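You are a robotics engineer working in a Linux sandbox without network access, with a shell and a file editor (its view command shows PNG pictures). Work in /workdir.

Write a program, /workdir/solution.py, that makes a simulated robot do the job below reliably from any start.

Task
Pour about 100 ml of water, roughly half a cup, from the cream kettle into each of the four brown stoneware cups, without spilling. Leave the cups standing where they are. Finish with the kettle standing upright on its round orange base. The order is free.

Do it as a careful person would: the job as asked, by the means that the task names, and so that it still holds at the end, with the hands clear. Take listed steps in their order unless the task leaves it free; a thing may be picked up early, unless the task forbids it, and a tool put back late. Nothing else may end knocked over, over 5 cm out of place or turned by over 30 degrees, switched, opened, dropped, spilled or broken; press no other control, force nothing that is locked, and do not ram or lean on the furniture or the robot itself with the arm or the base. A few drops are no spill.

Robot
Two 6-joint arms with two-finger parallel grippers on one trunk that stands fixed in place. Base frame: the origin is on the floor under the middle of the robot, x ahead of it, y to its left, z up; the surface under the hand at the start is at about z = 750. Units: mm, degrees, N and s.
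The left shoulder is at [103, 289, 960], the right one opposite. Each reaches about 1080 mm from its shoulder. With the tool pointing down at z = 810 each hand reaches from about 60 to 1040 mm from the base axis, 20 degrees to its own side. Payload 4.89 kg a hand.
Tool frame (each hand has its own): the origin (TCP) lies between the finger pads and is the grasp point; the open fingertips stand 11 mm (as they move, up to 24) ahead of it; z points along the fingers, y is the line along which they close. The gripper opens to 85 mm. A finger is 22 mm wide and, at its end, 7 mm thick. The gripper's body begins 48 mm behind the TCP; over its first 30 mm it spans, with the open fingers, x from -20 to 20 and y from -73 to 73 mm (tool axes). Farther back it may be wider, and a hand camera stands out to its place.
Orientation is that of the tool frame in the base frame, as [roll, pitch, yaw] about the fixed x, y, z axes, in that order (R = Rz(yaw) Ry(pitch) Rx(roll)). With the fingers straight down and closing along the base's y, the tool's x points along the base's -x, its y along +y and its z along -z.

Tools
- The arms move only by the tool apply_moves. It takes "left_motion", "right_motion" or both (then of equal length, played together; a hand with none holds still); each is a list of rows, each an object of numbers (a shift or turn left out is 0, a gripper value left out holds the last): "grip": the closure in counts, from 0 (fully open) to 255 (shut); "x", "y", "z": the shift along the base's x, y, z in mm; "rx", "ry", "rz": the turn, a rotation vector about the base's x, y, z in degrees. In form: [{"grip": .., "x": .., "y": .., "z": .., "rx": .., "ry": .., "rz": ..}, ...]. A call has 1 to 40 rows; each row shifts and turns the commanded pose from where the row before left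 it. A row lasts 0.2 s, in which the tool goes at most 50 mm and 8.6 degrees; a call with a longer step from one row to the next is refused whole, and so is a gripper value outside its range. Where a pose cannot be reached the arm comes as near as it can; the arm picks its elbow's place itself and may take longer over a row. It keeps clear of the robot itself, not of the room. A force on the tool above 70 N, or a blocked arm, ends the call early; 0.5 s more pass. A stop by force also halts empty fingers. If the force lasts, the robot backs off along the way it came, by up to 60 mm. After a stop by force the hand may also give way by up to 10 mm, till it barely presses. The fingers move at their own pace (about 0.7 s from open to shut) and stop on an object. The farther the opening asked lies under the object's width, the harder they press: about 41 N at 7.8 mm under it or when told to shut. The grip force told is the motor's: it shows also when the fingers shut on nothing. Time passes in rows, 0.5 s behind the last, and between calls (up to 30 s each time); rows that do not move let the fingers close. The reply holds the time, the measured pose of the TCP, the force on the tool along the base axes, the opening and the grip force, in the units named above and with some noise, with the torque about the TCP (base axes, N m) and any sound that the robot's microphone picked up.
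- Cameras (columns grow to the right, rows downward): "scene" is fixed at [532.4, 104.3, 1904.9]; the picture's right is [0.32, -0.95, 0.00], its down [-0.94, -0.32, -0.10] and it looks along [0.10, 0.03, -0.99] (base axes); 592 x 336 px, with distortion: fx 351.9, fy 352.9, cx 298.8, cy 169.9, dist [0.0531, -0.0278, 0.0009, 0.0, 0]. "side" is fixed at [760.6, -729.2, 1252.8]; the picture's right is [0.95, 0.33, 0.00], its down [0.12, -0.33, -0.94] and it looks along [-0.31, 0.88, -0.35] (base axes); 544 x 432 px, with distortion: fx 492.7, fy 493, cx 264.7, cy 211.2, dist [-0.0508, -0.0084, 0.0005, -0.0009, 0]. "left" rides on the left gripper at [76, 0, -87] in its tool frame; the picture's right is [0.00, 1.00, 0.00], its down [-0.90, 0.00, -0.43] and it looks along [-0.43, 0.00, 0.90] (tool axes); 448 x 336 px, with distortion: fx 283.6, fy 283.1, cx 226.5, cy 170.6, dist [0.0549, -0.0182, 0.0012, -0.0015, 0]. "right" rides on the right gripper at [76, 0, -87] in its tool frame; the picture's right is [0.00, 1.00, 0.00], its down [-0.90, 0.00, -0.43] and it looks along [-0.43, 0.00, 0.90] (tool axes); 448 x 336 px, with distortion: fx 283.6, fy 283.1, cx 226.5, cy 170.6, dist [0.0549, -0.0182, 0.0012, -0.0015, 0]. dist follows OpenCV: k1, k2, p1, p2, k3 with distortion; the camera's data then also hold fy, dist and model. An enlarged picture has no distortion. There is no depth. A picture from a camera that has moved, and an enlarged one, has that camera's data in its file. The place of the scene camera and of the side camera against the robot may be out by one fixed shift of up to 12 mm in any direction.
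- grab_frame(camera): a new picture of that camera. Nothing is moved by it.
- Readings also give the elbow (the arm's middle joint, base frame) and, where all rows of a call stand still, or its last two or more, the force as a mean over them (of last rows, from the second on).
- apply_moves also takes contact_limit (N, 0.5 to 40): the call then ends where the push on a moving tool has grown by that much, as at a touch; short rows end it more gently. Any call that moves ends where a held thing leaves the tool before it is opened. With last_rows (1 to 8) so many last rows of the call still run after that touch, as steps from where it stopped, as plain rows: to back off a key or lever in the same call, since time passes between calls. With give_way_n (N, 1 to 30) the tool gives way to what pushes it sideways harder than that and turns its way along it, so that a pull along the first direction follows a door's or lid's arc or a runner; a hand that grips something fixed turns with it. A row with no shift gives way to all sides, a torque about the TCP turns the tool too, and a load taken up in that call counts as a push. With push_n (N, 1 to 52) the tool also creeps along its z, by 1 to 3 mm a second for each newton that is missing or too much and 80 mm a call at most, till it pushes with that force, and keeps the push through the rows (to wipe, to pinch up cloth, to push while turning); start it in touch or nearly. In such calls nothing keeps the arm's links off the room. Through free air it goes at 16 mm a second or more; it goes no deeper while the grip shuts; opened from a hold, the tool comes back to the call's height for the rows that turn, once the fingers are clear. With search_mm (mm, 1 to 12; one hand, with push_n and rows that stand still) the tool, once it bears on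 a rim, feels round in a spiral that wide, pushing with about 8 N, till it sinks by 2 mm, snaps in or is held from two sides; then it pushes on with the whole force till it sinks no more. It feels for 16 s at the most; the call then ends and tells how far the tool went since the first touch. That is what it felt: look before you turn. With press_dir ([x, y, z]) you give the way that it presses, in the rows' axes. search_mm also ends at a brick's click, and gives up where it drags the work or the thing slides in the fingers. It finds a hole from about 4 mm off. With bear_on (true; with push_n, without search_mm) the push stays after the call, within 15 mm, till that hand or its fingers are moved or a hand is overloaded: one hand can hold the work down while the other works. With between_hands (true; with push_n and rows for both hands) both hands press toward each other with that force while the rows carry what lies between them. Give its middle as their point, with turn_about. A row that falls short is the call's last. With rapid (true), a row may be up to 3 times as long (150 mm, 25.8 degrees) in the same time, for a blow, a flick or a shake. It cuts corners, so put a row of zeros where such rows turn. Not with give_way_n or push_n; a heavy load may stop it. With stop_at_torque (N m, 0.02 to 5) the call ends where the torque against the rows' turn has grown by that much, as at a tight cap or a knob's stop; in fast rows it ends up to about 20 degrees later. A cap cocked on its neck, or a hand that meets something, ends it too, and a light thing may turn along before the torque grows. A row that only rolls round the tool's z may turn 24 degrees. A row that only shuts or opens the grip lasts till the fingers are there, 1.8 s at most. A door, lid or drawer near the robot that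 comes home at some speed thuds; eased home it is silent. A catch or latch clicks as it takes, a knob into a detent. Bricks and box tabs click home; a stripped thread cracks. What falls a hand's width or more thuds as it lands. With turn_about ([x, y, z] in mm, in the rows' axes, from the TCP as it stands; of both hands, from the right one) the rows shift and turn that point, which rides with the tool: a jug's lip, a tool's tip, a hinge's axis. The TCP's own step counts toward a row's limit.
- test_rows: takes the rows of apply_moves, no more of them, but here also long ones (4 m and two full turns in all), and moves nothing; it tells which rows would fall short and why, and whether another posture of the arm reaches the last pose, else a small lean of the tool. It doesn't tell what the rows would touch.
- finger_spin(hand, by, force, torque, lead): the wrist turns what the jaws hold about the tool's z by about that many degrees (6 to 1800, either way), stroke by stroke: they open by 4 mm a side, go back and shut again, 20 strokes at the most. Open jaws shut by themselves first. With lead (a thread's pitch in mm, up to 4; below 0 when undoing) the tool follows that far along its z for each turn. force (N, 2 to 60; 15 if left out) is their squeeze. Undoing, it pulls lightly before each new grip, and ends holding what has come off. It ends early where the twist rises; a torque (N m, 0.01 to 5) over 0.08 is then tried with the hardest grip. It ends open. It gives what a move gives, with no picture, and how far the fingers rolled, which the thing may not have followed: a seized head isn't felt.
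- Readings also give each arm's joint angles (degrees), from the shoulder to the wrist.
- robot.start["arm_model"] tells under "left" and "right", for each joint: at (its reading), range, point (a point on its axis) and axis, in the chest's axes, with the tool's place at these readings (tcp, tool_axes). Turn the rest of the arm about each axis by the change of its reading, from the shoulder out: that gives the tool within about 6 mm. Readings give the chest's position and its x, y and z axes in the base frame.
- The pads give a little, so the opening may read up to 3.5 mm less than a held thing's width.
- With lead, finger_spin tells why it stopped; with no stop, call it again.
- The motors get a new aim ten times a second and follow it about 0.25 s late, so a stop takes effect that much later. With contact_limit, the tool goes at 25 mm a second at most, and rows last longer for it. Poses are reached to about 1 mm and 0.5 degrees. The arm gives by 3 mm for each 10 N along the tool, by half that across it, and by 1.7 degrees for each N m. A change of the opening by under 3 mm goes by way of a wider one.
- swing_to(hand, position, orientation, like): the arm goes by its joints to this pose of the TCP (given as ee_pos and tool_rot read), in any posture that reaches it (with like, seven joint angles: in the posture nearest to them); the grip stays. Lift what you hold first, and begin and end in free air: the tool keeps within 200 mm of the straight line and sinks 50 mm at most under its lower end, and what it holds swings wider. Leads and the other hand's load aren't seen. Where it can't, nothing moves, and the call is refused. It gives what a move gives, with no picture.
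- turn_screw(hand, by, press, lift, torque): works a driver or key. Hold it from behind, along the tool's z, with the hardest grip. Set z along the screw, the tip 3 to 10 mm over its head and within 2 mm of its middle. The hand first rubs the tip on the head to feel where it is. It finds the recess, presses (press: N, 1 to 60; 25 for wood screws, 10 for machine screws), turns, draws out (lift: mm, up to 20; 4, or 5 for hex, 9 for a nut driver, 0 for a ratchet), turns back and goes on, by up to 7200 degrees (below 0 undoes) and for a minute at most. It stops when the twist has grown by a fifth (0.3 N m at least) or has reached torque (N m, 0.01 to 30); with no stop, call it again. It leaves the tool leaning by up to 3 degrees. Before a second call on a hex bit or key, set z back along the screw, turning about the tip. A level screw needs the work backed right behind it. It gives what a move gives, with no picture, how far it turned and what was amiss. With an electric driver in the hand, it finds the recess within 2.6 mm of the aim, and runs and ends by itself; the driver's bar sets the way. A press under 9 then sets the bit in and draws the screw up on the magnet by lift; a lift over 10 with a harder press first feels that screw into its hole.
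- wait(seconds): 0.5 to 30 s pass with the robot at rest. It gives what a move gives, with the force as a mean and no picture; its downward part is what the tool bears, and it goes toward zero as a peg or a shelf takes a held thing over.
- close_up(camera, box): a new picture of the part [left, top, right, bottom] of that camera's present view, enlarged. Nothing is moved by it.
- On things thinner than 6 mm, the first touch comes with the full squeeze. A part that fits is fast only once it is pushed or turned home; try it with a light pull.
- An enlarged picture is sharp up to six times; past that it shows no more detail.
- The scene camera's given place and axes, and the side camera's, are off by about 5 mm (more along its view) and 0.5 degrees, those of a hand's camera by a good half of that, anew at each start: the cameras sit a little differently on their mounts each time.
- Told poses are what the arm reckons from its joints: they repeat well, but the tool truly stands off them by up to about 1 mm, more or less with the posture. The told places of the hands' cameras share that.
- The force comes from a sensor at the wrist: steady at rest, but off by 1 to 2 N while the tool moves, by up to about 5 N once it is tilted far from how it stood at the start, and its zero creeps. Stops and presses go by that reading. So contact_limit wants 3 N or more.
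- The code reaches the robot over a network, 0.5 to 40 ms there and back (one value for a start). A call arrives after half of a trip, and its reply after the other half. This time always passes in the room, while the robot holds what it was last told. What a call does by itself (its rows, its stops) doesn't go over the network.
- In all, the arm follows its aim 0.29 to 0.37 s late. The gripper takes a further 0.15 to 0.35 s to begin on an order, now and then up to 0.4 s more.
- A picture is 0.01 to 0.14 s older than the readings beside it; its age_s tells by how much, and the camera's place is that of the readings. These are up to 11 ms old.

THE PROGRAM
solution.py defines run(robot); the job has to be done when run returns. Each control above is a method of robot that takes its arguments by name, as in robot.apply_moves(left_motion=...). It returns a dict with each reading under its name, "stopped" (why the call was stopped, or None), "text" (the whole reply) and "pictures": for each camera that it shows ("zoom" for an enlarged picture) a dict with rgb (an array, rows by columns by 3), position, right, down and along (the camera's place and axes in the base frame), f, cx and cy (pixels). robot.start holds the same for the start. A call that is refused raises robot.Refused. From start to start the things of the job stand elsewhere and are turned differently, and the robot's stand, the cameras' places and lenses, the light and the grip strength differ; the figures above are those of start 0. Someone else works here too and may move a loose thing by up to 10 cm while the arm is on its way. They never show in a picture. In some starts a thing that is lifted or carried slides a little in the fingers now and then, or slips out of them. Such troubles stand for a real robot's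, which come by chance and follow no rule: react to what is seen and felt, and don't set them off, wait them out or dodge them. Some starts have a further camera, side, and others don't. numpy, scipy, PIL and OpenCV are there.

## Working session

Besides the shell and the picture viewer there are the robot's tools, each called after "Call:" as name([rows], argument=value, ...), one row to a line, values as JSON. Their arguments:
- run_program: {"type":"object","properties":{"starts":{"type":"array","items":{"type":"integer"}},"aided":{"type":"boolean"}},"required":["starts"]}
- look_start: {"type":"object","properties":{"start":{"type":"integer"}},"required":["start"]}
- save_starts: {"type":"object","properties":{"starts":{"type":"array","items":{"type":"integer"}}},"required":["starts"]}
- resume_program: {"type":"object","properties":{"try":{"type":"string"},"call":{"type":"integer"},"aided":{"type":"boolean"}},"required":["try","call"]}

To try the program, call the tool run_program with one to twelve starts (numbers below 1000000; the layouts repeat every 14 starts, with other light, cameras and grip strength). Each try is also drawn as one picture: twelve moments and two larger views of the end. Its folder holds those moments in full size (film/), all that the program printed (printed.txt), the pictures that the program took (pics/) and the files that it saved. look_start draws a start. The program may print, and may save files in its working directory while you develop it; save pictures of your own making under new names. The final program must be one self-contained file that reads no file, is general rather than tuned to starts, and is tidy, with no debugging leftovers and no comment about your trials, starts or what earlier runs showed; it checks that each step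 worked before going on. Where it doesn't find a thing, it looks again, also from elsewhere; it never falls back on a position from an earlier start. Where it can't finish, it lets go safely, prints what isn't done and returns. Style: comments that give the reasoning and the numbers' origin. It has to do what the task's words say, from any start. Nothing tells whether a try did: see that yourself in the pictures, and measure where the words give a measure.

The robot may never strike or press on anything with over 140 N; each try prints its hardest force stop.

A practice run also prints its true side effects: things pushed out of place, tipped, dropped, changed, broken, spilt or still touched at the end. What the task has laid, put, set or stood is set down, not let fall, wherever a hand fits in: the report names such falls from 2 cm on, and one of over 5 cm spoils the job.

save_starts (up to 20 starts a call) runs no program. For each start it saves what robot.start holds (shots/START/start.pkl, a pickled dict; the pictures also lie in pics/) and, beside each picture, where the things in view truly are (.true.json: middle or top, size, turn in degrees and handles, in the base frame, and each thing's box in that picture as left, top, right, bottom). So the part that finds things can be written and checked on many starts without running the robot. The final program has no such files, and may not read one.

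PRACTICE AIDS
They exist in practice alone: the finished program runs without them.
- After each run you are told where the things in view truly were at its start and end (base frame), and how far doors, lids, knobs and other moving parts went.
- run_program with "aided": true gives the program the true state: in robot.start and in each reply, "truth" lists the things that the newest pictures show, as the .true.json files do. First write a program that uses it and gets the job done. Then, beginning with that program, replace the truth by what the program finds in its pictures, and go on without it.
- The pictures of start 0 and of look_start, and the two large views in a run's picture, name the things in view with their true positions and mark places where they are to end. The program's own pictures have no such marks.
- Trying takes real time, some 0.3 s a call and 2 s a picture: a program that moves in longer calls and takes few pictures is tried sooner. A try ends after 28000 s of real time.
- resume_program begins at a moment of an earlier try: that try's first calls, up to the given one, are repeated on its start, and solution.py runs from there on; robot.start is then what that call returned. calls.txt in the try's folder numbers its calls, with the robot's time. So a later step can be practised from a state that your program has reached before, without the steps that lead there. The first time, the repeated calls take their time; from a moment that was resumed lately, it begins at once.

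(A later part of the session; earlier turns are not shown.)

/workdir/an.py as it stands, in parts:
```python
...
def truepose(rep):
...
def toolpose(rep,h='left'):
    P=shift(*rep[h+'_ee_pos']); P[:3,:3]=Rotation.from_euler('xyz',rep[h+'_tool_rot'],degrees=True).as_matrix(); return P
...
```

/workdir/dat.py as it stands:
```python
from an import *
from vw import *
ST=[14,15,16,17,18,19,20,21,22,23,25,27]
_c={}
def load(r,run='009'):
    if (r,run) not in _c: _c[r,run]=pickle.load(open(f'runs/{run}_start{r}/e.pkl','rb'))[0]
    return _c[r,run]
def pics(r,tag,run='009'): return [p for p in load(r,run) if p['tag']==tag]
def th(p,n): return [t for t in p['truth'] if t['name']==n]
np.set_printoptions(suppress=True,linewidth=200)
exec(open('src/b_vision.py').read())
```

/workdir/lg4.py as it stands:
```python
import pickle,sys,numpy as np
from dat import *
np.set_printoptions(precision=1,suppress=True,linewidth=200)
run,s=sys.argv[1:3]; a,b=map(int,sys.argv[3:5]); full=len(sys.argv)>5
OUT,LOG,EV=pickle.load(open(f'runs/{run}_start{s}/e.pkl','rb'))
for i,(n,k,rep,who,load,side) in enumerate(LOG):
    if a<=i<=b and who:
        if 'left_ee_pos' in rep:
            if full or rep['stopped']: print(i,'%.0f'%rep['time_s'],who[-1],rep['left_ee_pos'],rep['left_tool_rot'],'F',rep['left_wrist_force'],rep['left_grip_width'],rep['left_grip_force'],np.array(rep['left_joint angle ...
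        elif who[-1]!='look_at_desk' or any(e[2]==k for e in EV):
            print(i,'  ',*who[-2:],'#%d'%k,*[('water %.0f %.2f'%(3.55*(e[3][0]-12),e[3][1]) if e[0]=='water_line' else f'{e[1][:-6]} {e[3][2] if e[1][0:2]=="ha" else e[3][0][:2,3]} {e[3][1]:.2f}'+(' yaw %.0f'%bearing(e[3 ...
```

Call:
run_program(starts=[28,29,35,38,26,34,36,31], aided=true)

```text
start 28: the program ran to its end; ended at 219 s after 110 calls; force stops 0; side effects: none; picture: runs/015_start28/film.png
truly, at the start (base frame, mm): electric kettle middle [566.0, -188.0, 824.0], turned 10.0 degrees; stoneware cup middle [715.0, 204.0, 785.0], turned -91.0 degrees; stoneware cup middle [816.0, 315.0, 785.0], turned -66.0 degrees; stoneware cup middle [590.0, 323.0, 785.0], turned -14.0 degrees; stoneware cup middle [601.0, 118.0, 785.0], turned 138.0 degrees; kettle base top [812.0, 505.0, 766.0], turned -90.0 degrees; kettle lid middle [550.0, -191.0, 896.0], turned to 0.0 degrees (shut 0.0, open 80.0); kettle lid button middle [621.0, -178.0, 898.0], slid to -0.0 (shut 0.0, open 3.0); mobile phone middle [563.0, 429.0, 755.0], turned -84.0 degrees; kettle switch middle [627.0, -177.0, 765.0], turned to -0.0 degrees (shut 0.0, open 14.0); earbud case lid middle [682.0, 496.0, 770.0], turned to -0.0 degrees (shut 0.0, open 100.0); earbud case middle [682.0, 496.0, 757.0], turned -66.0 degrees; lipstick middle [725.0, 503.0, 755.0], turned -74.0 degrees; kettle cord middle [744.0, 565.0, 753.0]; desk light switch rocker middle [80.0, 584.0, 1143.0], turned to 7.0 degrees (shut -7.0, open 7.0)
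truly, at the end (base frame, mm): electric kettle middle [797.0, 512.0, 840.0], turned 162.0 degrees; stoneware cup middle [715.0, 204.0, 785.0], turned -91.0 degrees; stoneware cup middle [816.0, 315.0, 785.0], turned -66.0 degrees; stoneware cup middle [590.0, 323.0, 785.0], turned -14.0 degrees; stoneware cup middle [601.0, 118.0, 785.0], turned 138.0 degrees; kettle base top [812.0, 505.0, 766.0], turned -90.0 degrees; desk light switch rocker middle [80.0, 584.0, 1143.0], turned to 7.0 degrees (shut -7.0, open 7.0); mobile phone middle [563.0, 429.0, 755.0], turned -84.0 degrees; tea bag middle [497.0, -660.0, 760.0]; teaspoon middle [532.0, -578.0, 757.0], turned -2.0 degrees; tea bag middle [560.0, -658.0, 760.0]; bamboo dish middle [560.0, -658.0, 757.0], turned -89.0 degrees
truly, parts that move: kettle lid turns from 0 (shut) to 80 (open) degrees: 0 at the start, 0 to 0 on the way, 0 at the end; kettle lid button slides from 0 (shut) to 3 (open) mm: -0 at the start, -0 to -0 on the way, -0 at the end; kettle switch turns from 0 (shut) to 14 (open) degrees: -0 at the start, -0 to -0 on the way, 0 at the end; earbud case lid turns from 0 (shut) to 100 (open) degrees: -0 at the start, -0 to -0 on the way, -0 at the end; desk light switch rocker turns from -7 (shut) to 7 (open) degrees: 7 at the start, 7 to 7 on the way, 7 at the end
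Done: cup 1 holds about 103 ml.
Done: cup 2 holds about 104 ml.
Done: cup 3 holds about 97 ml.
Done: cup 4 holds about 104 ml.
Done: the kettle is on its base.

start 29: the program ran to its end; ended at 307 s after 147 calls; force stops 0; side effects: none; picture: runs/015_start29/film.png
truly, at the start (base frame, mm): electric kettle middle [520.0, -122.0, 824.0], turned -77.0 degrees; stoneware cup middle [717.0, 133.0, 785.0], turned -149.0 degrees; stoneware cup middle [892.0, 122.0, 785.0], turned -138.0 degrees; stoneware cup middle [811.0, 355.0, 785.0], turned 163.0 degrees; stoneware cup middle [525.0, 175.0, 785.0], turned -61.0 degrees; kettle base top [947.0, 296.0, 766.0], turned -89.0 degrees; kettle lid middle [516.0, -106.0, 896.0], turned to 0.0 degrees (shut 0.0, open 80.0); kettle lid button middle [532.0, -177.0, 898.0], slid to -0.0 (shut 0.0, open 3.0); kettle switch middle [534.0, -183.0, 765.0], turned to -0.0 degrees (shut 0.0, open 14.0); mobile phone middle [613.0, 429.0, 755.0], turned -84.0 degrees; desk light switch rocker middle [130.0, 585.0, 1143.0], turned to 7.0 degrees (shut -7.0, open 7.0); earbud case lid middle [732.0, 496.0, 770.0], turned to -0.0 degrees (shut 0.0, open 100.0); earbud case middle [732.0, 496.0, 757.0], turned -66.0 degrees
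truly, at the end (base frame, mm): electric kettle middle [948.0, 280.0, 840.0], turned -92.0 degrees; stoneware cup middle [717.0, 133.0, 785.0], turned -149.0 degrees; stoneware cup middle [892.0, 122.0, 785.0], turned -138.0 degrees; stoneware cup middle [811.0, 355.0, 785.0], turned 163.0 degrees; stoneware cup middle [525.0, 175.0, 785.0], turned -61.0 degrees; kettle base top [947.0, 296.0, 766.0], turned -89.0 degrees; desk light switch rocker middle [130.0, 585.0, 1143.0], turned to 7.0 degrees (shut -7.0, open 7.0); mobile phone middle [613.0, 429.0, 755.0], turned -84.0 degrees; tea bag middle [547.0, -660.0, 760.0]; teaspoon middle [582.0, -578.0, 757.0], turned -2.0 degrees
truly, parts that move: kettle lid turns from 0 (shut) to 80 (open) degrees: 0 at the start, 0 to 0 on the way, 0 at the end; kettle lid button slides from 0 (shut) to 3 (open) mm: -0 at the start, -0 to -0 on the way, -0 at the end; kettle switch turns from 0 (shut) to 14 (open) degrees: -0 at the start, -0 to -0 on the way, 0 at the end; desk light switch rocker turns from -7 (shut) to 7 (open) degrees: 7 at the start, 7 to 7 on the way, 7 at the end; earbud case lid turns from 0 (shut) to 100 (open) degrees: -0 at the start, -0 to -0 on the way, -0 at the end
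Done: cup 1 holds about 94 ml.
Done: cup 2 holds about 102 ml.
Done: cup 3 holds about 96 ml.
Done: cup 4 holds about 108 ml.
Done: the kettle is on its base.

start 35: the program ran to its end; ended at 366 s after 189 calls; force stops 0; side effects: none; picture: runs/015_start35/film.png
truly, at the start (base frame, mm): electric kettle middle [557.0, -71.0, 824.0], turned 170.0 degrees; stoneware cup middle [759.0, 304.0, 785.0], turned -15.0 degrees; stoneware cup middle [625.0, 266.0, 785.0], turned 19.0 degrees; stoneware cup middle [653.0, 109.0, 785.0], turned -40.0 degrees; stoneware cup middle [453.0, 160.0, 785.0], turned 144.0 degrees; kettle base top [812.0, 505.0, 766.0], turned -90.0 degrees; kettle lid button middle [502.0, -62.0, 898.0], slid to -0.0 (shut 0.0, open 3.0); kettle lid middle [573.0, -74.0, 896.0], turned to 0.0 degrees (shut 0.0, open 80.0); mobile phone middle [563.0, 429.0, 755.0], turned -84.0 degrees; kettle switch middle [496.0, -61.0, 765.0], turned to -0.0 degrees (shut 0.0, open 14.0); earbud case lid middle [682.0, 496.0, 770.0], turned to -0.0 degrees (shut 0.0, open 100.0); earbud case middle [682.0, 496.0, 757.0], turned -66.0 degrees; lipstick middle [724.0, 503.0, 755.0], turned -74.0 degrees; kettle cord middle [744.0, 565.0, 753.0]; kettle base middle [812.0, 505.0, 764.0], turned -90.0 degrees; bottle cap middle [950.0, 523.0, 924.0], turned -52.0 degrees
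truly, at the end (base frame, mm): electric kettle middle [797.0, 512.0, 840.0], turned 168.0 degrees; stoneware cup middle [759.0, 304.0, 785.0], turned -15.0 degrees; stoneware cup middle [625.0, 266.0, 785.0], turned 19.0 degrees; stoneware cup middle [653.0, 109.0, 785.0], turned -40.0 degrees; stoneware cup middle [453.0, 160.0, 785.0], turned 144.0 degrees; kettle base top [812.0, 506.0, 766.0], turned -90.0 degrees; desk light switch rocker middle [80.0, 585.0, 1143.0], turned to 7.0 degrees (shut -7.0, open 7.0); mobile phone middle [563.0, 429.0, 755.0], turned -84.0 degrees; tea bag middle [497.0, -660.0, 760.0]; teaspoon middle [532.0, -578.0, 757.0], turned -2.0 degrees; tea bag middle [560.0, -658.0, 760.0]; bamboo dish middle [560.0, -658.0, 757.0], turned -89.0 degrees
truly, parts that move: kettle lid button slides from 0 (shut) to 3 (open) mm: -0 at the start, -0 to -0 on the way, -0 at the end; kettle lid turns from 0 (shut) to 80 (open) degrees: 0 at the start, 0 to 0 on the way, 0 at the end; kettle switch turns from 0 (shut) to 14 (open) degrees: -0 at the start, -0 to -0 on the way, 0 at the end; earbud case lid turns from 0 (shut) to 100 (open) degrees: -0 at the start, -0 to -0 on the way, -0 at the end; desk light switch rocker turns from -7 (shut) to 7 (open) degrees: 7 at the start, 7 to 7 on the way, 7 at the end
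Trouble: the kettle found nothing to stand on
Done: cup 1 holds about 94 ml.
Done: cup 2 holds about 106 ml.
Done: cup 3 holds about 95 ml.
Done: cup 4 holds about 98 ml.
Done: the kettle is on its base.

start 38: the program ran to its end; ended at 359 s after 180 calls; force stops 0; side effects: none; picture: runs/015_start38/film.png
truly, at the start (base frame, mm): electric kettle middle [889.0, -161.0, 824.0], turned 32.0 degrees; stoneware cup middle [825.0, 197.0, 785.0], turned 93.0 degrees; stoneware cup middle [724.0, 334.0, 785.0], turned -8.0 degrees; stoneware cup middle [584.0, 92.0, 785.0], turned -120.0 degrees; stoneware cup middle [467.0, 260.0, 785.0], turned -127.0 degrees; kettle base top [812.0, 505.0, 766.0], turned -90.0 degrees; kettle lid middle [875.0, -169.0, 896.0], turned to 0.0 degrees (shut 0.0, open 80.0); mobile phone middle [563.0, 429.0, 755.0], turned -84.0 degrees; kettle lid button middle [937.0, -131.0, 898.0], slid to -0.0 (shut 0.0, open 3.0); earbud case lid middle [682.0, 496.0, 770.0], turned to -0.0 degrees (shut 0.0, open 100.0); earbud case middle [682.0, 496.0, 757.0], turned -66.0 degrees; lipstick middle [725.0, 503.0, 755.0], turned -74.0 degrees; cleaning cloth middle [645.0, -411.0, 755.0], its own corners [[497.0, -362.0, 751.0], [633.0, -545.0, 751.0], [775.0, -464.0, 775.0], [644.0, -292.0, 773.0]], 66% lying open
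truly, at the end (base frame, mm): electric kettle middle [796.0, 506.0, 840.0], turned 164.0 degrees; stoneware cup middle [825.0, 197.0, 785.0], turned 93.0 degrees; stoneware cup middle [724.0, 334.0, 785.0], turned -8.0 degrees; stoneware cup middle [645.0, 73.0, 785.0], turned -112.0 degrees; stoneware cup middle [467.0, 260.0, 785.0], turned -127.0 degrees; kettle base top [812.0, 503.0, 766.0], turned -90.0 degrees; desk light switch rocker middle [80.0, 584.0, 1143.0], turned to 7.0 degrees (shut -7.0, open 7.0); mobile phone middle [563.0, 429.0, 755.0], turned -84.0 degrees; tea bag middle [497.0, -660.0, 760.0]; teaspoon middle [532.0, -578.0, 757.0], turned -2.0 degrees; tea bag middle [560.0, -658.0, 760.0]; bamboo dish middle [560.0, -658.0, 757.0], turned -89.0 degrees
truly, parts that move: kettle lid turns from 0 (shut) to 80 (open) degrees: 0 at the start, 0 to 0 on the way, 0 at the end; kettle lid button slides from 0 (shut) to 3 (open) mm: -0 at the start, -0 to -0 on the way, -0 at the end; earbud case lid turns from 0 (shut) to 100 (open) degrees: -0 at the start, -0 to -0 on the way, -0 at the end; desk light switch rocker turns from -7 (shut) to 7 (open) degrees: 7 at the start, 7 to 7 on the way, 7 at the end; kettle switch turns from 0 (shut) to 14 (open) degrees: -0 at the start, -0 to -0 on the way, 0 at the end
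Trouble: a cup or the base is not where it was
Done: cup 1 holds about 105 ml.
Done: cup 2 holds about 104 ml.
Done: cup 3 holds about 99 ml.
Done: cup 4 holds about 103 ml.
Done: the kettle is on its base.

start 26: the program ran to its end; ended at 260 s after 122 calls; force stops 0; side effects: none; picture: runs/015_start26/film.png
truly, at the start (base frame, mm): electric kettle middle [864.0, -108.0, 824.0], turned 146.0 degrees; stoneware cup middle [977.0, 143.0, 785.0], turned 179.0 degrees; stoneware cup middle [832.0, 132.0, 785.0], turned 77.0 degrees; stoneware cup middle [727.0, 211.0, 785.0], turned 104.0 degrees; stoneware cup middle [499.0, 88.0, 785.0], turned -67.0 degrees; kettle base top [862.0, 555.0, 766.0], turned -90.0 degrees; kettle lid button middle [818.0, -76.0, 898.0], slid to -0.0 (shut 0.0, open 3.0); kettle lid middle [878.0, -117.0, 896.0], turned to 0.0 degrees (shut 0.0, open 80.0); mobile phone middle [613.0, 479.0, 755.0], turned -84.0 degrees
truly, at the end (base frame, mm): electric kettle middle [849.0, 558.0, 840.0], turned 165.0 degrees; stoneware cup middle [977.0, 143.0, 785.0], turned 179.0 degrees; stoneware cup middle [832.0, 132.0, 785.0], turned 77.0 degrees; stoneware cup middle [727.0, 211.0, 785.0], turned 104.0 degrees; stoneware cup middle [499.0, 88.0, 785.0], turned -67.0 degrees; kettle base top [863.0, 555.0, 766.0], turned -90.0 degrees; desk light switch rocker middle [130.0, 635.0, 1143.0], turned to 7.0 degrees (shut -7.0, open 7.0); tea bag middle [547.0, -610.0, 760.0]; teaspoon middle [582.0, -528.0, 757.0], turned -2.0 degrees; mobile phone middle [613.0, 479.0, 755.0], turned -84.0 degrees
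truly, parts that move: kettle lid button slides from 0 (shut) to 3 (open) mm: -0 at the start, -0 to -0 on the way, -0 at the end; kettle lid turns from 0 (shut) to 80 (open) degrees: 0 at the start, 0 to 0 on the way, 0 at the end; desk light switch rocker turns from -7 (shut) to 7 (open) degrees: 7 at the start, 7 to 7 on the way, 7 at the end; kettle switch turns from 0 (shut) to 14 (open) degrees: -0 at the start, -0 to -0 on the way, 0 at the end; earbud case lid turns from 0 (shut) to 100 (open) degrees: -0 at the start, -0 to -0 on the way, -0 at the end
Done: cup 1 holds about 98 ml.
Done: cup 2 holds about 104 ml.
Done: cup 3 holds about 102 ml.
Done: cup 4 holds about 108 ml.
Done: the kettle is on its base.

start 34: the program ran to its end; ended at 456 s after 214 calls; force stops 0; side effects: none; picture: runs/015_start34/film.png
truly, at the start (base frame, mm): electric kettle middle [657.0, -24.0, 824.0], turned 13.0 degrees; stoneware cup middle [973.0, 362.0, 785.0], turned -152.0 degrees; stoneware cup middle [850.0, 162.0, 785.0], turned -10.0 degrees; stoneware cup middle [631.0, 218.0, 785.0], turned 97.0 degrees; stoneware cup middle [520.0, 144.0, 785.0], turned -19.0 degrees; kettle base top [862.0, 505.0, 766.0], turned -90.0 degrees; kettle lid middle [641.0, -28.0, 896.0], turned to 0.0 degrees (shut 0.0, open 80.0); kettle lid button middle [712.0, -12.0, 898.0], slid to -0.0 (shut 0.0, open 3.0); desk light switch rocker middle [130.0, 585.0, 1143.0], turned to 7.0 degrees (shut -7.0, open 7.0); kettle switch middle [718.0, -11.0, 765.0], turned to -0.0 degrees (shut 0.0, open 14.0); mobile phone middle [613.0, 429.0, 755.0], turned -84.0 degrees
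truly, at the end (base frame, mm): electric kettle middle [843.0, 510.0, 840.0], turned 157.0 degrees; stoneware cup middle [973.0, 362.0, 785.0], turned -152.0 degrees; stoneware cup middle [850.0, 162.0, 785.0], turned -10.0 degrees; stoneware cup middle [631.0, 218.0, 785.0], turned 97.0 degrees; stoneware cup middle [520.0, 144.0, 785.0], turned -19.0 degrees; kettle base top [861.0, 504.0, 766.0], turned -90.0 degrees; desk light switch rocker middle [130.0, 585.0, 1143.0], turned to 7.0 degrees (shut -7.0, open 7.0); mobile phone middle [613.0, 429.0, 755.0], turned -84.0 degrees; tea bag middle [547.0, -660.0, 760.0]; teaspoon middle [582.0, -578.0, 757.0], turned -2.0 degrees
truly, parts that move: kettle lid turns from 0 (shut) to 80 (open) degrees: 0 at the start, 0 to 0 on the way, 0 at the end; kettle lid button slides from 0 (shut) to 3 (open) mm: -0 at the start, -0 to -0 on the way, -0 at the end; desk light switch rocker turns from -7 (shut) to 7 (open) degrees: 7 at the start, 7 to 7 on the way, 7 at the end; kettle switch turns from 0 (shut) to 14 (open) degrees: -0 at the start, -0 to -0 on the way, 0 at the end; earbud case lid turns from 0 (shut) to 100 (open) degrees: -0 at the start, -0 to -0 on the way, -0 at the end
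Done: cup 1 holds about 92 ml.
Done: cup 2 holds about 102 ml.
Done: cup 3 holds about 93 ml.
Done: cup 4 holds about 111 ml.
Done: the kettle is on its base.

start 36: the program ran to its end; ended at 256 s after 124 calls; force stops 0; side effects: none; picture: runs/015_start36/film.png
truly, at the start (base frame, mm): electric kettle middle [679.0, -87.0, 824.0], turned 147.0 degrees; stoneware cup middle [691.0, 125.0, 785.0], turned 34.0 degrees; stoneware cup middle [935.0, 50.0, 785.0], turned -140.0 degrees; stoneware cup middle [544.0, 271.0, 785.0], turned -40.0 degrees; stoneware cup middle [497.0, -25.0, 785.0], turned -146.0 degrees; kettle base top [812.0, 505.0, 766.0], turned -90.0 degrees; kettle lid button middle [632.0, -57.0, 898.0], slid to -0.0 (shut 0.0, open 3.0); kettle lid middle [693.0, -96.0, 896.0], turned to 0.0 degrees (shut 0.0, open 80.0); earbud case lid middle [682.0, 496.0, 770.0], turned to -0.0 degrees (shut 0.0, open 100.0); mobile phone middle [563.0, 429.0, 755.0], turned -84.0 degrees; earbud case middle [682.0, 496.0, 757.0], turned -66.0 degrees; lipstick middle [724.0, 503.0, 755.0], turned -74.0 degrees; bottle cap middle [950.0, 523.0, 924.0], turned -52.0 degrees; kettle switch middle [627.0, -53.0, 765.0], turned to -0.0 degrees (shut 0.0, open 14.0); kettle cord middle [744.0, 565.0, 753.0]; kettle base middle [812.0, 505.0, 764.0], turned -90.0 degrees
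truly, at the end (base frame, mm): electric kettle middle [796.0, 510.0, 840.0], turned 161.0 degrees; stoneware cup middle [691.0, 125.0, 785.0], turned 34.0 degrees; stoneware cup middle [935.0, 50.0, 785.0], turned -140.0 degrees; stoneware cup middle [544.0, 271.0, 785.0], turned -40.0 degrees; stoneware cup middle [497.0, -25.0, 785.0], turned -146.0 degrees; kettle base top [812.0, 505.0, 766.0], turned -90.0 degrees; desk light switch rocker middle [80.0, 585.0, 1143.0], turned to 7.0 degrees (shut -7.0, open 7.0); mobile phone middle [563.0, 429.0, 755.0], turned -84.0 degrees; tea bag middle [497.0, -660.0, 760.0]; teaspoon middle [532.0, -578.0, 757.0], turned -2.0 degrees; tea bag middle [560.0, -658.0, 760.0]; bamboo dish middle [560.0, -658.0, 757.0], turned -89.0 degrees
truly, parts that move: kettle lid button slides from 0 (shut) to 3 (open) mm: -0 at the start, -0 to -0 on the way, -0 at the end; kettle lid turns from 0 (shut) to 80 (open) degrees: 0 at the start, 0 to 0 on the way, 0 at the end; earbud case lid turns from 0 (shut) to 100 (open) degrees: -0 at the start, -0 to -0 on the way, -0 at the end; kettle switch turns from 0 (shut) to 14 (open) degrees: -0 at the start, -0 to -0 on the way, 0 at the end; desk light switch rocker turns from -7 (shut) to 7 (open) degrees: 7 at the start, 7 to 7 on the way, 7 at the end
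Done: cup 1 holds about 100 ml.
Done: cup 2 holds about 95 ml.
Done: cup 3 holds about 101 ml.
Done: cup 4 holds about 99 ml.
Done: the kettle is on its base.

start 31: the program ran to its end; ended at 213 s after 102 calls; force stops 0; side effects: none; picture: runs/015_start31/film.png
truly, at the start (base frame, mm): electric kettle middle [589.0, 10.0, 824.0], turned -23.0 degrees; stoneware cup middle [884.0, 352.0, 785.0], turned -14.0 degrees; stoneware cup middle [911.0, -11.0, 785.0], turned 96.0 degrees; stoneware cup middle [652.0, 258.0, 785.0], turned -129.0 degrees; stoneware cup middle [478.0, 262.0, 785.0], turned 145.0 degrees; kettle base top [812.0, 555.0, 766.0], turned -90.0 degrees; kettle lid middle [574.0, 17.0, 896.0], turned to 0.0 degrees (shut 0.0, open 80.0); kettle lid button middle [641.0, -11.0, 898.0], slid to -0.0 (shut 0.0, open 3.0); mobile phone middle [563.0, 479.0, 755.0], turned -84.0 degrees; kettle switch middle [646.0, -14.0, 765.0], turned to -0.0 degrees (shut 0.0, open 14.0); desk light switch rocker middle [80.0, 634.0, 1143.0], turned to 7.0 degrees (shut -7.0, open 7.0); earbud case lid middle [682.0, 546.0, 770.0], turned to -0.0 degrees (shut 0.0, open 100.0); earbud case middle [682.0, 546.0, 757.0], turned -66.0 degrees
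truly, at the end (base frame, mm): electric kettle middle [796.0, 557.0, 840.0], turned 166.0 degrees; stoneware cup middle [884.0, 352.0, 785.0], turned -14.0 degrees; stoneware cup middle [911.0, -11.0, 785.0], turned 96.0 degrees; stoneware cup middle [652.0, 258.0, 785.0], turned -129.0 degrees; stoneware cup middle [478.0, 262.0, 785.0], turned 145.0 degrees; kettle base top [812.0, 555.0, 766.0], turned -90.0 degrees; tea bag middle [497.0, -610.0, 760.0]; teaspoon middle [532.0, -528.0, 757.0], turned -2.0 degrees; desk light switch rocker middle [80.0, 634.0, 1143.0], turned to 7.0 degrees (shut -7.0, open 7.0); mobile phone middle [563.0, 479.0, 755.0], turned -84.0 degrees; tea bag middle [560.0, -608.0, 760.0]; bamboo dish middle [560.0, -608.0, 757.0], turned -89.0 degrees
truly, parts that move: kettle lid turns from 0 (shut) to 80 (open) degrees: 0 at the start, 0 to 0 on the way, 0 at the end; kettle lid button slides from 0 (shut) to 3 (open) mm: -0 at the start, -0 to -0 on the way, -0 at the end; kettle switch turns from 0 (shut) to 14 (open) degrees: -0 at the start, -0 to -0 on the way, 0 at the end; desk light switch rocker turns from -7 (shut) to 7 (open) degrees: 7 at the start, 7 to 7 on the way, 7 at the end; earbud case lid turns from 0 (shut) to 100 (open) degrees: -0 at the start, -0 to -0 on the way, -0 at the end
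Done: cup 1 holds about 91 ml.
Done: cup 2 holds about 99 ml.
Done: cup 3 holds about 96 ml.
Done: cup 4 holds about 99 ml.
Done: the kettle is on its base.
```

```bash
cd /workdir && cat > q1.py <<'E'
import pickle; from final import *
from an import truepose,toolpose
np.set_printoptions(precision=1,suppress=True,linewidth=200)
OUT,LOG,EV=pickle.load(open('runs/015_start38/e.pkl','rb')); last=None
for i,(n,k,rep,who,load_,side) in enumerate(LOG):
    c=[t['centre'][:2] for t in rep.get('truth') or [] if t['name']=='stoneware cup' and t['centre'][1]<120]
    if i<70 and (who and who[-1]!='look_at_desk'): print(i,n,who[-1:],rep.get('time_s'),rep.get('left_ee_pos'),c)
    if c and c[0][0]>600: print(i,who); break
OUT,LOG,EV=pickle.load(open('runs/015_start35/e.pkl','rb'))
r=[i for i,l in enumerate(LOG) if l[3] and l[3][-1]=='recover' and i>5][0]
for i,(n,k,rep,who,load_,side) in enumerate(LOG):
    if r-8<=i<=r+4:
        K=truepose(rep); print(i,n,who[-1:],rep.get('time_s'),rep.get('left_ee_pos'),rep.get('left_wrist_force'),rep.get('left_grip_width'),K and (K[0][:3,3],np.degrees(K[0][2,:2])),[(e[3][2],e[3][1]) for e in EV if e[2]==k and n=='grab_frame'],(rep.get('stopped') or '')[:60])
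E
python3 q1.py
```

```text
0 wait ['recover'] 1.0 [545.7, 378.8, 1128.1] [[584.0, 92.0]]
1 wait ['recover'] 2.0 [545.7, 378.8, 1128.1] [[584.0, 92.0]]
2 apply_moves ['rest'] 5.3 [545.8, 378.7, 1128.1] [[584.0, 92.0]]
3 apply_moves ['rest'] 7.5 [359.7, 329.7, 1090.1] [[584.0, 92.0]]
12 grab_frame ['calibrate'] None None [[584.0, 92.0]]
13 grab_frame ['calibrate'] None None [[584.0, 92.0]]
14 apply_moves ['take'] 14.4 [359.9, 329.8, 1090.1] [[584.0, 92.0]]
15 apply_moves ['look_down_on_kettle'] 18.5 [850.0, -102.8, 1034.2] [[584.0, 92.0]]
16 grab_frame ['look_down_on_kettle'] None None [[584.0, 92.0]]
17 apply_moves ['take'] 20.7 [916.6, -89.5, 961.4] [[584.0, 92.0]]
18 apply_moves ['take'] 24.9 [934.6, -80.7, 891.1] [[584.0, 92.0]]
19 grab_frame ['take'] None None [[584.0, 92.0]]
20 apply_moves ['take'] 29.0 [955.6, -114.3, 855.8] [[584.0, 92.0]]
21 apply_moves ['take'] 30.2 [955.1, -115.0, 856.2] [[584.0, 92.0]]
22 apply_moves ['take'] 34.5 [955.5, -113.9, 976.8] [[584.0, 92.0]]
23 grab_frame ['look_at_load'] None None [[584.0, 92.0]]
24 apply_moves ['look_past_kettle'] 38.5 [708.9, 211.0, 979.0] [[584.0, 92.0]]
25 close_up ['look_past_kettle'] None None [[584.0, 92.0]]
26 apply_moves ['pour'] 41.5 [866.5, 364.9, 1035.8] [[584.0, 92.0]]
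27 apply_moves ['pour'] 47.2 [867.6, 361.4, 951.8] [[584.0, 92.0]]
28 close_up ['pour'] None None [[584.0, 92.0]]
29 grab_frame ['look_at_load'] None None [[584.0, 92.0]]
30 apply_moves ['pour'] 48.8 [867.0, 361.3, 951.1] [[584.0, 92.0]]
31 apply_moves ['pour'] 57.4 [860.2, 341.4, 966.1] [[584.0, 92.0]]
32 apply_moves ['pour'] 59.6 [866.6, 360.3, 952.9] [[584.0, 92.0]]
33 apply_moves ['pour'] 61.9 [866.9, 365.0, 1037.1] [[584.0, 92.0]]
34 grab_frame ['look_at_load'] None None [[584.0, 92.0]]
35 apply_moves ['look_past_kettle'] 65.1 [716.1, 210.8, 978.7] [[584.0, 92.0]]
36 close_up ['look_past_kettle'] None None [[584.0, 92.0]]
37 apply_moves ['pour'] 68.1 [861.5, 360.8, 1045.8] [[584.0, 92.0]]
38 apply_moves ['pour'] 73.0 [860.7, 355.2, 959.7] [[584.0, 92.0]]
39 close_up ['pour'] None None [[584.0, 92.0]]
40 grab_frame ['look_at_load'] None None [[584.0, 92.0]]
41 apply_moves ['pour'] 74.7 [852.5, 355.9, 963.3] [[584.0, 92.0]]
42 apply_moves ['pour'] 83.1 [852.5, 355.0, 964.5] [[584.0, 92.0]]
43 apply_moves ['pour'] 85.4 [862.1, 361.3, 1045.6] [[584.0, 92.0]]
44 grab_frame ['look_at_load'] None None [[584.0, 92.0]]
45 apply_moves ['look_past_kettle'] 88.7 [713.9, 211.1, 978.6] [[584.0, 92.0]]
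46 close_up ['look_past_kettle'] None None [[584.0, 92.0]]
47 apply_moves ['pour'] 91.8 [859.9, 357.8, 1050.2] [[584.0, 92.0]]
48 apply_moves ['pour'] 96.6 [858.9, 353.6, 963.1] [[584.0, 92.0]]
49 close_up ['pour'] None None [[584.0, 92.0]]
50 grab_frame ['look_at_load'] None None [[584.0, 92.0]]
51 apply_moves ['pour'] 98.2 [855.9, 353.5, 964.6] [[584.0, 92.0]]
52 apply_moves ['pour'] 106.1 [855.4, 351.2, 966.6] [[584.0, 92.0]]
53 apply_moves ['pour'] 108.5 [860.6, 358.5, 1050.1] [[584.0, 92.0]]
54 grab_frame ['look_at_load'] None None [[584.0, 92.0]]
55 apply_moves ['look_past_kettle'] 111.6 [715.8, 211.6, 978.1] [[584.0, 92.0]]
56 close_up ['look_past_kettle'] None None [[584.0, 92.0]]
57 grab_frame ['look_at_load'] None None [[584.0, 92.0]]
58 apply_moves ['look_past_kettle'] 114.2 [617.5, 289.8, 978.0] [[584.0, 92.0]]
59 close_up ['look_past_kettle'] None None [[584.0, 92.0]]
60 apply_moves ['pour'] 117.6 [626.8, 466.6, 1052.0] [[584.0, 92.0]]
61 apply_moves ['pour'] 122.4 [629.9, 461.7, 965.7] [[584.0, 92.0]]
62 close_up ['pour'] None None [[584.0, 92.0]]
63 grab_frame ['look_at_load'] None None [[584.0, 92.0]]
64 apply_moves ['pour'] 124.8 [627.3, 466.8, 1051.2] [[584.0, 92.0]]
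65 grab_frame ['look_at_load'] None None [[584.0, 92.0]]
66 apply_moves ['set_down'] 129.4 [491.7, 51.3, 986.8] [[584.0, 92.0]]
67 grab_frame ['look_at_load'] None None [[584.0, 92.0]]
68 apply_moves ['touch_down'] 131.0 [484.3, 56.1, 986.7] [[584.0, 92.0]]
69 apply_moves ['touch_down'] 138.2 [483.3, 56.4, 867.5] [[584.0, 92.0]]
70 ['fill', 'hold', 'put_aside', 'set_down', 'withdraw']
131 grab_frame ['look_at_load'] None None None None (array([866.4, 124.3, 865.5]), array([-1.3, -6.2])) [(array([2.5, 6.2, 6.8, 2.5]), np.float32(0.79880476))] 
132 apply_moves ['look_past_kettle'] 274.4 [410.8, 57.9, 977.5] [2.1, -0.1, -7.6] 14.8 (array([453.7, -21.8, 861.6]), array([-2.2, -7.9])) [] 
133 close_up ['look_past_kettle'] None None None None (array([453.6, -21.8, 861.7]), array([-2.3, -7.9])) [] 
134 grab_frame ['look_at_load'] None None None None (array([453.7, -21.9, 861.9]), array([-2.2, -7.9])) [(array([2. , 8.2, 8.8, 2. ]), np.float32(0.8274222))] 
135 apply_moves ['set_down'] 277.1 [399.4, -146.3, 984.4] [1.7, 0.4, -7.8] 15.1 (array([ 450. , -222.2,  867. ]), array([-2. , -3.5])) [] 
136 grab_frame ['look_at_load'] None None None None (array([ 450. , -222.2,  867. ]), array([-2. , -3.5])) [(array([ 1.8,  9.5, 11.5,  3.5]), np.float32(0.7983353))] 
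137 apply_moves ['touch_down'] 278.7 [398.1, -146.3, 983.9] [1.7, 0.0, -8.0] 15.1 (array([ 460.5, -221.7,  872.2]), array([ 0.8, -0.1])) [] 
138 apply_moves ['touch_down'] 280.5 [397.6, -146.4, 972.4] [1.7, 0.0, -7.8] 15.1 (array([ 459.6, -221.8,  860.4]), array([ 0.7, -0. ])) [] 
139 wait ['recover'] 281.5 [397.7, -146.4, 972.5] [1.8, 0.3, -7.8] 15.1 (array([ 459.6, -221.8,  860.4]), array([ 0.7, -0. ])) [] 
140 apply_moves ['recover'] 282.9 [397.7, -147.1, 985.4] [1.4, -0.2, -7.9] 15.1 (array([ 456.3, -216.6,  867.8]), array([-2.8, -0.2])) [] 
141 wait ['recover'] 283.9 [397.7, -147.1, 985.5] [2.3, -0.3, -8.2] 15.1 (array([ 456. , -216.8,  867.9]), array([-2.8, -0.4])) [] 
142 apply_moves ['rest'] 285.3 [397.7, -147.1, 985.5] [1.6, -0.2, -8.0] 15.1 (array([ 456. , -216.8,  867.9]), array([-2.8, -0.4])) [] 
143 apply_moves ['rest'] 289.7 [287.0, 267.3, 986.1] [-0.7, -0.6, -9.9] 16.0 (array([358.9, 316.2, 863.7]), array([-4.3, -4.5])) [] 
```

```bash
cd /workdir && python3 - <<'E'
import pickle,glob
OUT,LOG,EV=pickle.load(open('runs/015_start35/e.pkl','rb'))
print(LOG[138][2]['text']); print([k for k in LOG[138][2]])
import re
for f in sorted(glob.glob('runs/01[125]_start*/e.pkl')):
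    OUT,LOG,EV=pickle.load(open(f,'rb'))
    for i,l in enumerate(LOG):
        if l[0]=='apply_moves' and not l[2]['stopped']:
            t=l[2]['text'].split('time_s')[0].strip()
            if len(t)>60 and 'contact' not in t[:0]:
                t2=re.sub(r'[\d.]+','#',t)
                globals().setdefault('S',{}).setdefault(t2,[]).append((f[5:16],i,l[3][-1]))
for t,v in S.items(): print(len(v),v[:4],t[:400])
E
python3 lg4.py 015 38 23 60
```

```text
time_s: 280.5
left_ee_pos: [397.6, -146.4, 972.4]
left_tool_rot: [-172.9, 61.6, -143.5]
left_wrist_force: [1.7, 0.0, -7.8]
left_torque: [0.53, 0.91, 0.11]
left_grip_width: 15.1
left_grip_force: 27.7
left_joint angles: [66.1, 34.5, 0.0, 87.7, 113.9, 151.5, 103.3]
left_elbow: [150.9, 197.0, 1309.9]
left hand out of reach, approached as far as the arm can: row 6 (row 6: the arm would meet the other arm; short by 4.0 mm and 0.0 degrees)
right_ee_pos: [330.0, -479.6, 1089.6]
right_tool_rot: [-180.0, 0.0, -180.0]
right_wrist_force: [0.3, -0.3, 1.3]
right_torque: [0.05, 0.05, 0.01]
right_grip_width: 85.2
right_grip_force: 0.0
right_joint angles: [-41.5, -35.9, 0.0, 121.9, 85.9, 90.0, -41.5]
right_elbow: [-122.0, -250.1, 1303.9]
left joints allow a turn about the tool's z of: [270.0, -70.0]
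chest position: [-0.0, -0.1, 959.9]
chest axes: [[1.0, 0.0, -0.0001], [0.0, 1.0, 0.0001], [0.0001, -0.0001, 1.0]]
['stopped', 'text', 'time_s', 'left_ee_pos', 'left_tool_rot', 'left_wrist_force', 'left_torque', 'left_grip_width', 'left_grip_force', 'left_joint angles', 'left_elbow', 'left hand out of reach, approached as far as the arm can', 'right_ee_pos', 'right_tool_rot', 'right_wrist_force', 'right_torque', 'right_grip_width', 'right_grip_force', 'right_joint angles', 'right_elbow', "left joints allow a turn about the tool's z of", 'chest position', 'chest axes', 'truth']
23    hold look_at_load #12 handle [ 0.2 -2.2  0.   0.5] 0.75 yaw -153
25    fill look_past_kettle #13 rim [825.6 198.8] 0.87 water 106 0.11
28    fill pour #14 cup [820.6 197.8] 0.69
29    pour look_at_load #15 handle [ 0.  -2.8 -0.5  0.5] 0.78 yaw -109
34    hold look_at_load #16 handle [ 0.8 -0.8  3.8  1. ] 0.77 yaw -108
36    fill look_past_kettle #17 rim [823.6 199.2] 0.89 water 76 0.94
39    fill pour #18 cup [820.1 198.5] 0.67
40    pour look_at_load #19 handle [1.  6.  7.2 1.3] 0.82 yaw -107
44    hold look_at_load #20 handle [0.8 2.  6.  1.3] 0.78 yaw -108
46    fill look_past_kettle #21 rim [825.9 199.2] 0.88 water 85 0.96
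49    fill pour #22 cup [820.4 198.2] 0.68
50    pour look_at_load #23 handle [-0.2  4.   8.8  0.5] 0.82 yaw -107
54    hold look_at_load #24 handle [-0.2  4.5  8.5  0.3] 0.81 yaw -107
56    fill look_past_kettle #25 rim [825.9 199. ] 0.87 water 105 0.97
57    hold look_at_load #26 handle [1.2 2.5 8.  1.5] 0.78 yaw -136
59    fill look_past_kettle #27 rim [722.1 336.5] 0.90 water 115 0.15Traceback (most recent call last):
  File "<stdin>", line 13, in <module>
NameError: name 'S' is not defined
```

```bash
cd /workdir && cat > oor.py <<'E'
import pickle,glob,sys
for f in sorted(sum([glob.glob(f'runs/{r}_start*/e.pkl') for r in sys.argv[1:]],[])):
    OUT,LOG,EV=pickle.load(open(f,'rb'))
    for i,l in enumerate(LOG):
        if l[0]=='apply_moves':
            for t in l[2]['text'].splitlines():
                if not t.startswith(('time_s','left_','right_','chest','left joints','right joints','truth')) and 'changed by as much' not in t and l[3]: print(f[5:16],i,l[3][-2:],l[2]['left_ee_pos'],t[:200])
E
python3 oor.py 010 011 012 015 | cut -c1-280 | head -40
```

```text
012_start35 124 ['put_aside', 'set_down'] [452.1, -127.0, 958.9] stopped in row 9 (left hand): the held thing left the tool; the commanded pose is now the measured one
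015_start35 138 ['set_down', 'touch_down'] [397.6, -146.4, 972.4] left hand out of reach, approached as far as the arm can: row 6 (row 6: the arm would meet the other arm; short by 4.0 mm and 0.0 degrees)
```

```bash
cd /workdir && cat > st.py <<'E'
import pickle,glob,sys; from final import *
from an import truepose,toolpose
np.set_printoptions(precision=2,suppress=True,linewidth=200)
S={}
for f in sorted(sum([glob.glob(f'runs/{r}_start*/e.pkl') for r in sys.argv[1:]],[])):
    OUT,LOG,EV=pickle.load(open(f,'rb')); W=[];H=[]
    for e in EV:
        p=OUT[e[2]]; S.setdefault((e[1] or 'water',p['tag'],p['cam']=='scene'),[]).append((round(float(e[3][1]),2),f[14:-6],e[2]))
        if e[0]=='water_line': W.append('%.0f'%(3.55*(e[3][0]-12)) if e[3][1]>.35 else '|')
    for i,(n,k,rep,who,load_,side) in enumerate(LOG):
        if who and who[-1]=='touch_down' and rep.get('stopped'):
            e=[e for e in EV if e[2]==k-1][0]; p=OUT[k-1]; L=np.linalg.inv(p['tool'])@e[3][0]; z=(toolpose(rep,p['cam'])@L)[2,3]
            H.append(('B%.0f'%(z-766)) if 'put_aside' not in who else '%.0f'%(z-750))
    print(f[5:-6],'t %.0f'%[l[2]['time_s'] for l in LOG if 'time_s' in l[2]][-1],*W,' touch',*H,' max slide/lean',np.max([e[3][2][1:] for e in EV if e[1]=='handle_score' and len(e[3][2])==4] or [[0]],0))
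for k,v in S.items():
    v=sorted(v)
    if k[0]=='water': print(k,[x for x in v if x[0]<.35][-3:],[x for x in v if x[0]>=.35][:4])
    elif k[1]!='calibrate' or k[0]!='cup_score': print(k,len(v),v[:4])
E
python3 st.py 011 015
```

```text
011_start28 t 429 | 75 93 | 100 | 120 | 105  touch  max slide/lean [0]
011_start29 t 301 | 79 92 | 126 | | 115 | 99  touch  max slide/lean [0]
011_start30 t 248 | | 75 75 95 | 101 | 112 | 106  touch  max slide/lean [0]
011_start31 t 276 | 75 98 | 99 | | | 122 | 103  touch  max slide/lean [0]
011_start32 t 215 | 73 98 | 101 | 103 | 107  touch  max slide/lean [0]
011_start33 t 209 | 81 95 | 95 | 112 | 97  touch  max slide/lean [0]
011_start34 t 475 | | 71 71 70 125 | | 87 88 94 | 106 | | 108  touch  max slide/lean [0]
011_start35 t 356 | 71 101 | 98 | 101 | | | | 75 99  touch  max slide/lean [0]
011_start36 t 355 | 76 101 | | 123 | 91 | | 98  touch  max slide/lean [0]
011_start37 t 225 | 75 100 | 99 | 111 | | 106  touch  max slide/lean [0]
011_start38 t 625  touch  max slide/lean [0]
011_start40 t 327 | 77 112 | 103 | 105 | 112  touch  max slide/lean [0]
015_start26 t 260 | 68 98 | 104 | 102 | 108  touch 2 B4  max slide/lean [2.25 9.   1.96]
015_start28 t 219 | 59 103 | 104 | 97 | 104  touch B9 B3  max slide/lean [-1.75  9.25  7.04]
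015_start29 t 307 | 80 94 | 102 | 96 | 108  touch 9 4 10 2 B5  max slide/lean [ 8.   15.5  16.57]
015_start31 t 213 | 83 91 | 99 | 96 | 99  touch B5  max slide/lean [4.25 9.   9.73]
015_start34 t 456 | | 73 72 92 | | 102 | | 93 | 111  touch 3 -1 -0 1 B8 B7 B8 B11 B-2  max slide/lean [14.5  19.75  7.98]
015_start35 t 366 | | 74 94 | 106 | 95 | 98  touch 11 3 -1 -1 B7 B5  max slide/lean [11.   16.25 10.24]
015_start36 t 256 | 75 100 | 95 | 101 | 99  touch 0 B14 B2  max slide/lean [10.5  18.5  10.39]
015_start38 t 359 | 76 85 105 | | 104 | | 99 | 103  touch 1 -0 B-1  max slide/lean [16.75 17.75  2.83]
('corner_score', 'look_at_desk', True) 60 [(0.69, '34', 8), (0.69, '34', 8), (0.71, '29', 7), (0.71, '29', 7)]
('base_score', 'look_at_desk', True) 69 [(0.22, '28', 56), (0.22, '28', 65), (0.22, '28', 74), (0.22, '28', 83)]
('lid_score', 'look_at_desk', True) 67 [(0.41, '28', 101), (0.41, '28', 146), (0.42, '28', 65), (0.42, '28', 74)]
('heading_score', 'look_at_desk', True) 67 [(0.51, '28', 92), (0.52, '28', 137), (0.53, '28', 119), (0.53, '28', 146)]
('cup_score', 'look_at_desk', True) 276 [(0.61, '30', 5), (0.62, '33', 5), (0.65, '37', 5), (0.69, '34', 8)]
('fingers_score', 'calibrate', False) 40 [(0.64, '40', 10), (0.65, '28', 9), (0.65, '28', 9), (0.66, '29', 8)]
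('lid_score', 'look_down_on_kettle', False) 112 [(0.4, '28', 47), (0.4, '28', 48), (0.46, '34', 72), (0.6, '38', 71)]
('heading_score', 'look_down_on_kettle', False) 104 [(0.3, '29', 54), (0.38, '28', 47), (0.4, '29', 53), (0.43, '34', 11)]
('handle_score', 'take', False) 48 [(0.73, '28', 11), (0.73, '38', 11), (0.75, '29', 11), (0.76, '28', 11)]
('handle_score', 'lean', False) 236 [(0.63, '29', 15), (0.63, '36', 28), (0.64, '29', 21), (0.64, '35', 49)]
('rim_score', 'look_past_kettle', False) 200 [(0.33, '38', 40), (0.42, '38', 41), (0.68, '29', 13), (0.83, '29', 39)]
('water', 'look_past_kettle', False) [(0.23, '34', 59), (0.24, '31', 30), (0.28, '40', 37)] [(0.79, '28', 17), (0.85, '26', 19), (0.85, '34', 20), (0.85, '34', 51)]
('cup_score', 'pour', True) 99 [(0.08, '34', 15), (0.14, '34', 21), (0.21, '34', 15), (0.21, '34', 21)]
('base_score', 'look_past_kettle', False) 19 [(0.75, '30', 43), (0.77, '40', 53), (0.78, '26', 43), (0.78, '29', 52)]
('base_score', 'tour', False) 12 [(0.19, '28', 66), (0.2, '28', 57), (0.2, '28', 102), (0.2, '28', 129)]
('lid_score', 'tour', False) 12 [(0.1, '28', 57), (0.1, '28', 129), (0.11, '28', 75), (0.11, '28', 93)]
('heading_score', 'tour', False) 12 [(0.06, '28', 156), (0.07, '28', 93), (0.08, '28', 75), (0.09, '28', 147)]
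('cup_score', 'tour', False) 48 [(0.31, '28', 84), (0.31, '28', 156), (0.32, '28', 93), (0.32, '28', 120)]
('handle_score', 'look_at_load', False) 177 [(0.67, '29', 27), (0.7, '36', 39), (0.7, '36', 44), (0.7, '36', 45)]
```

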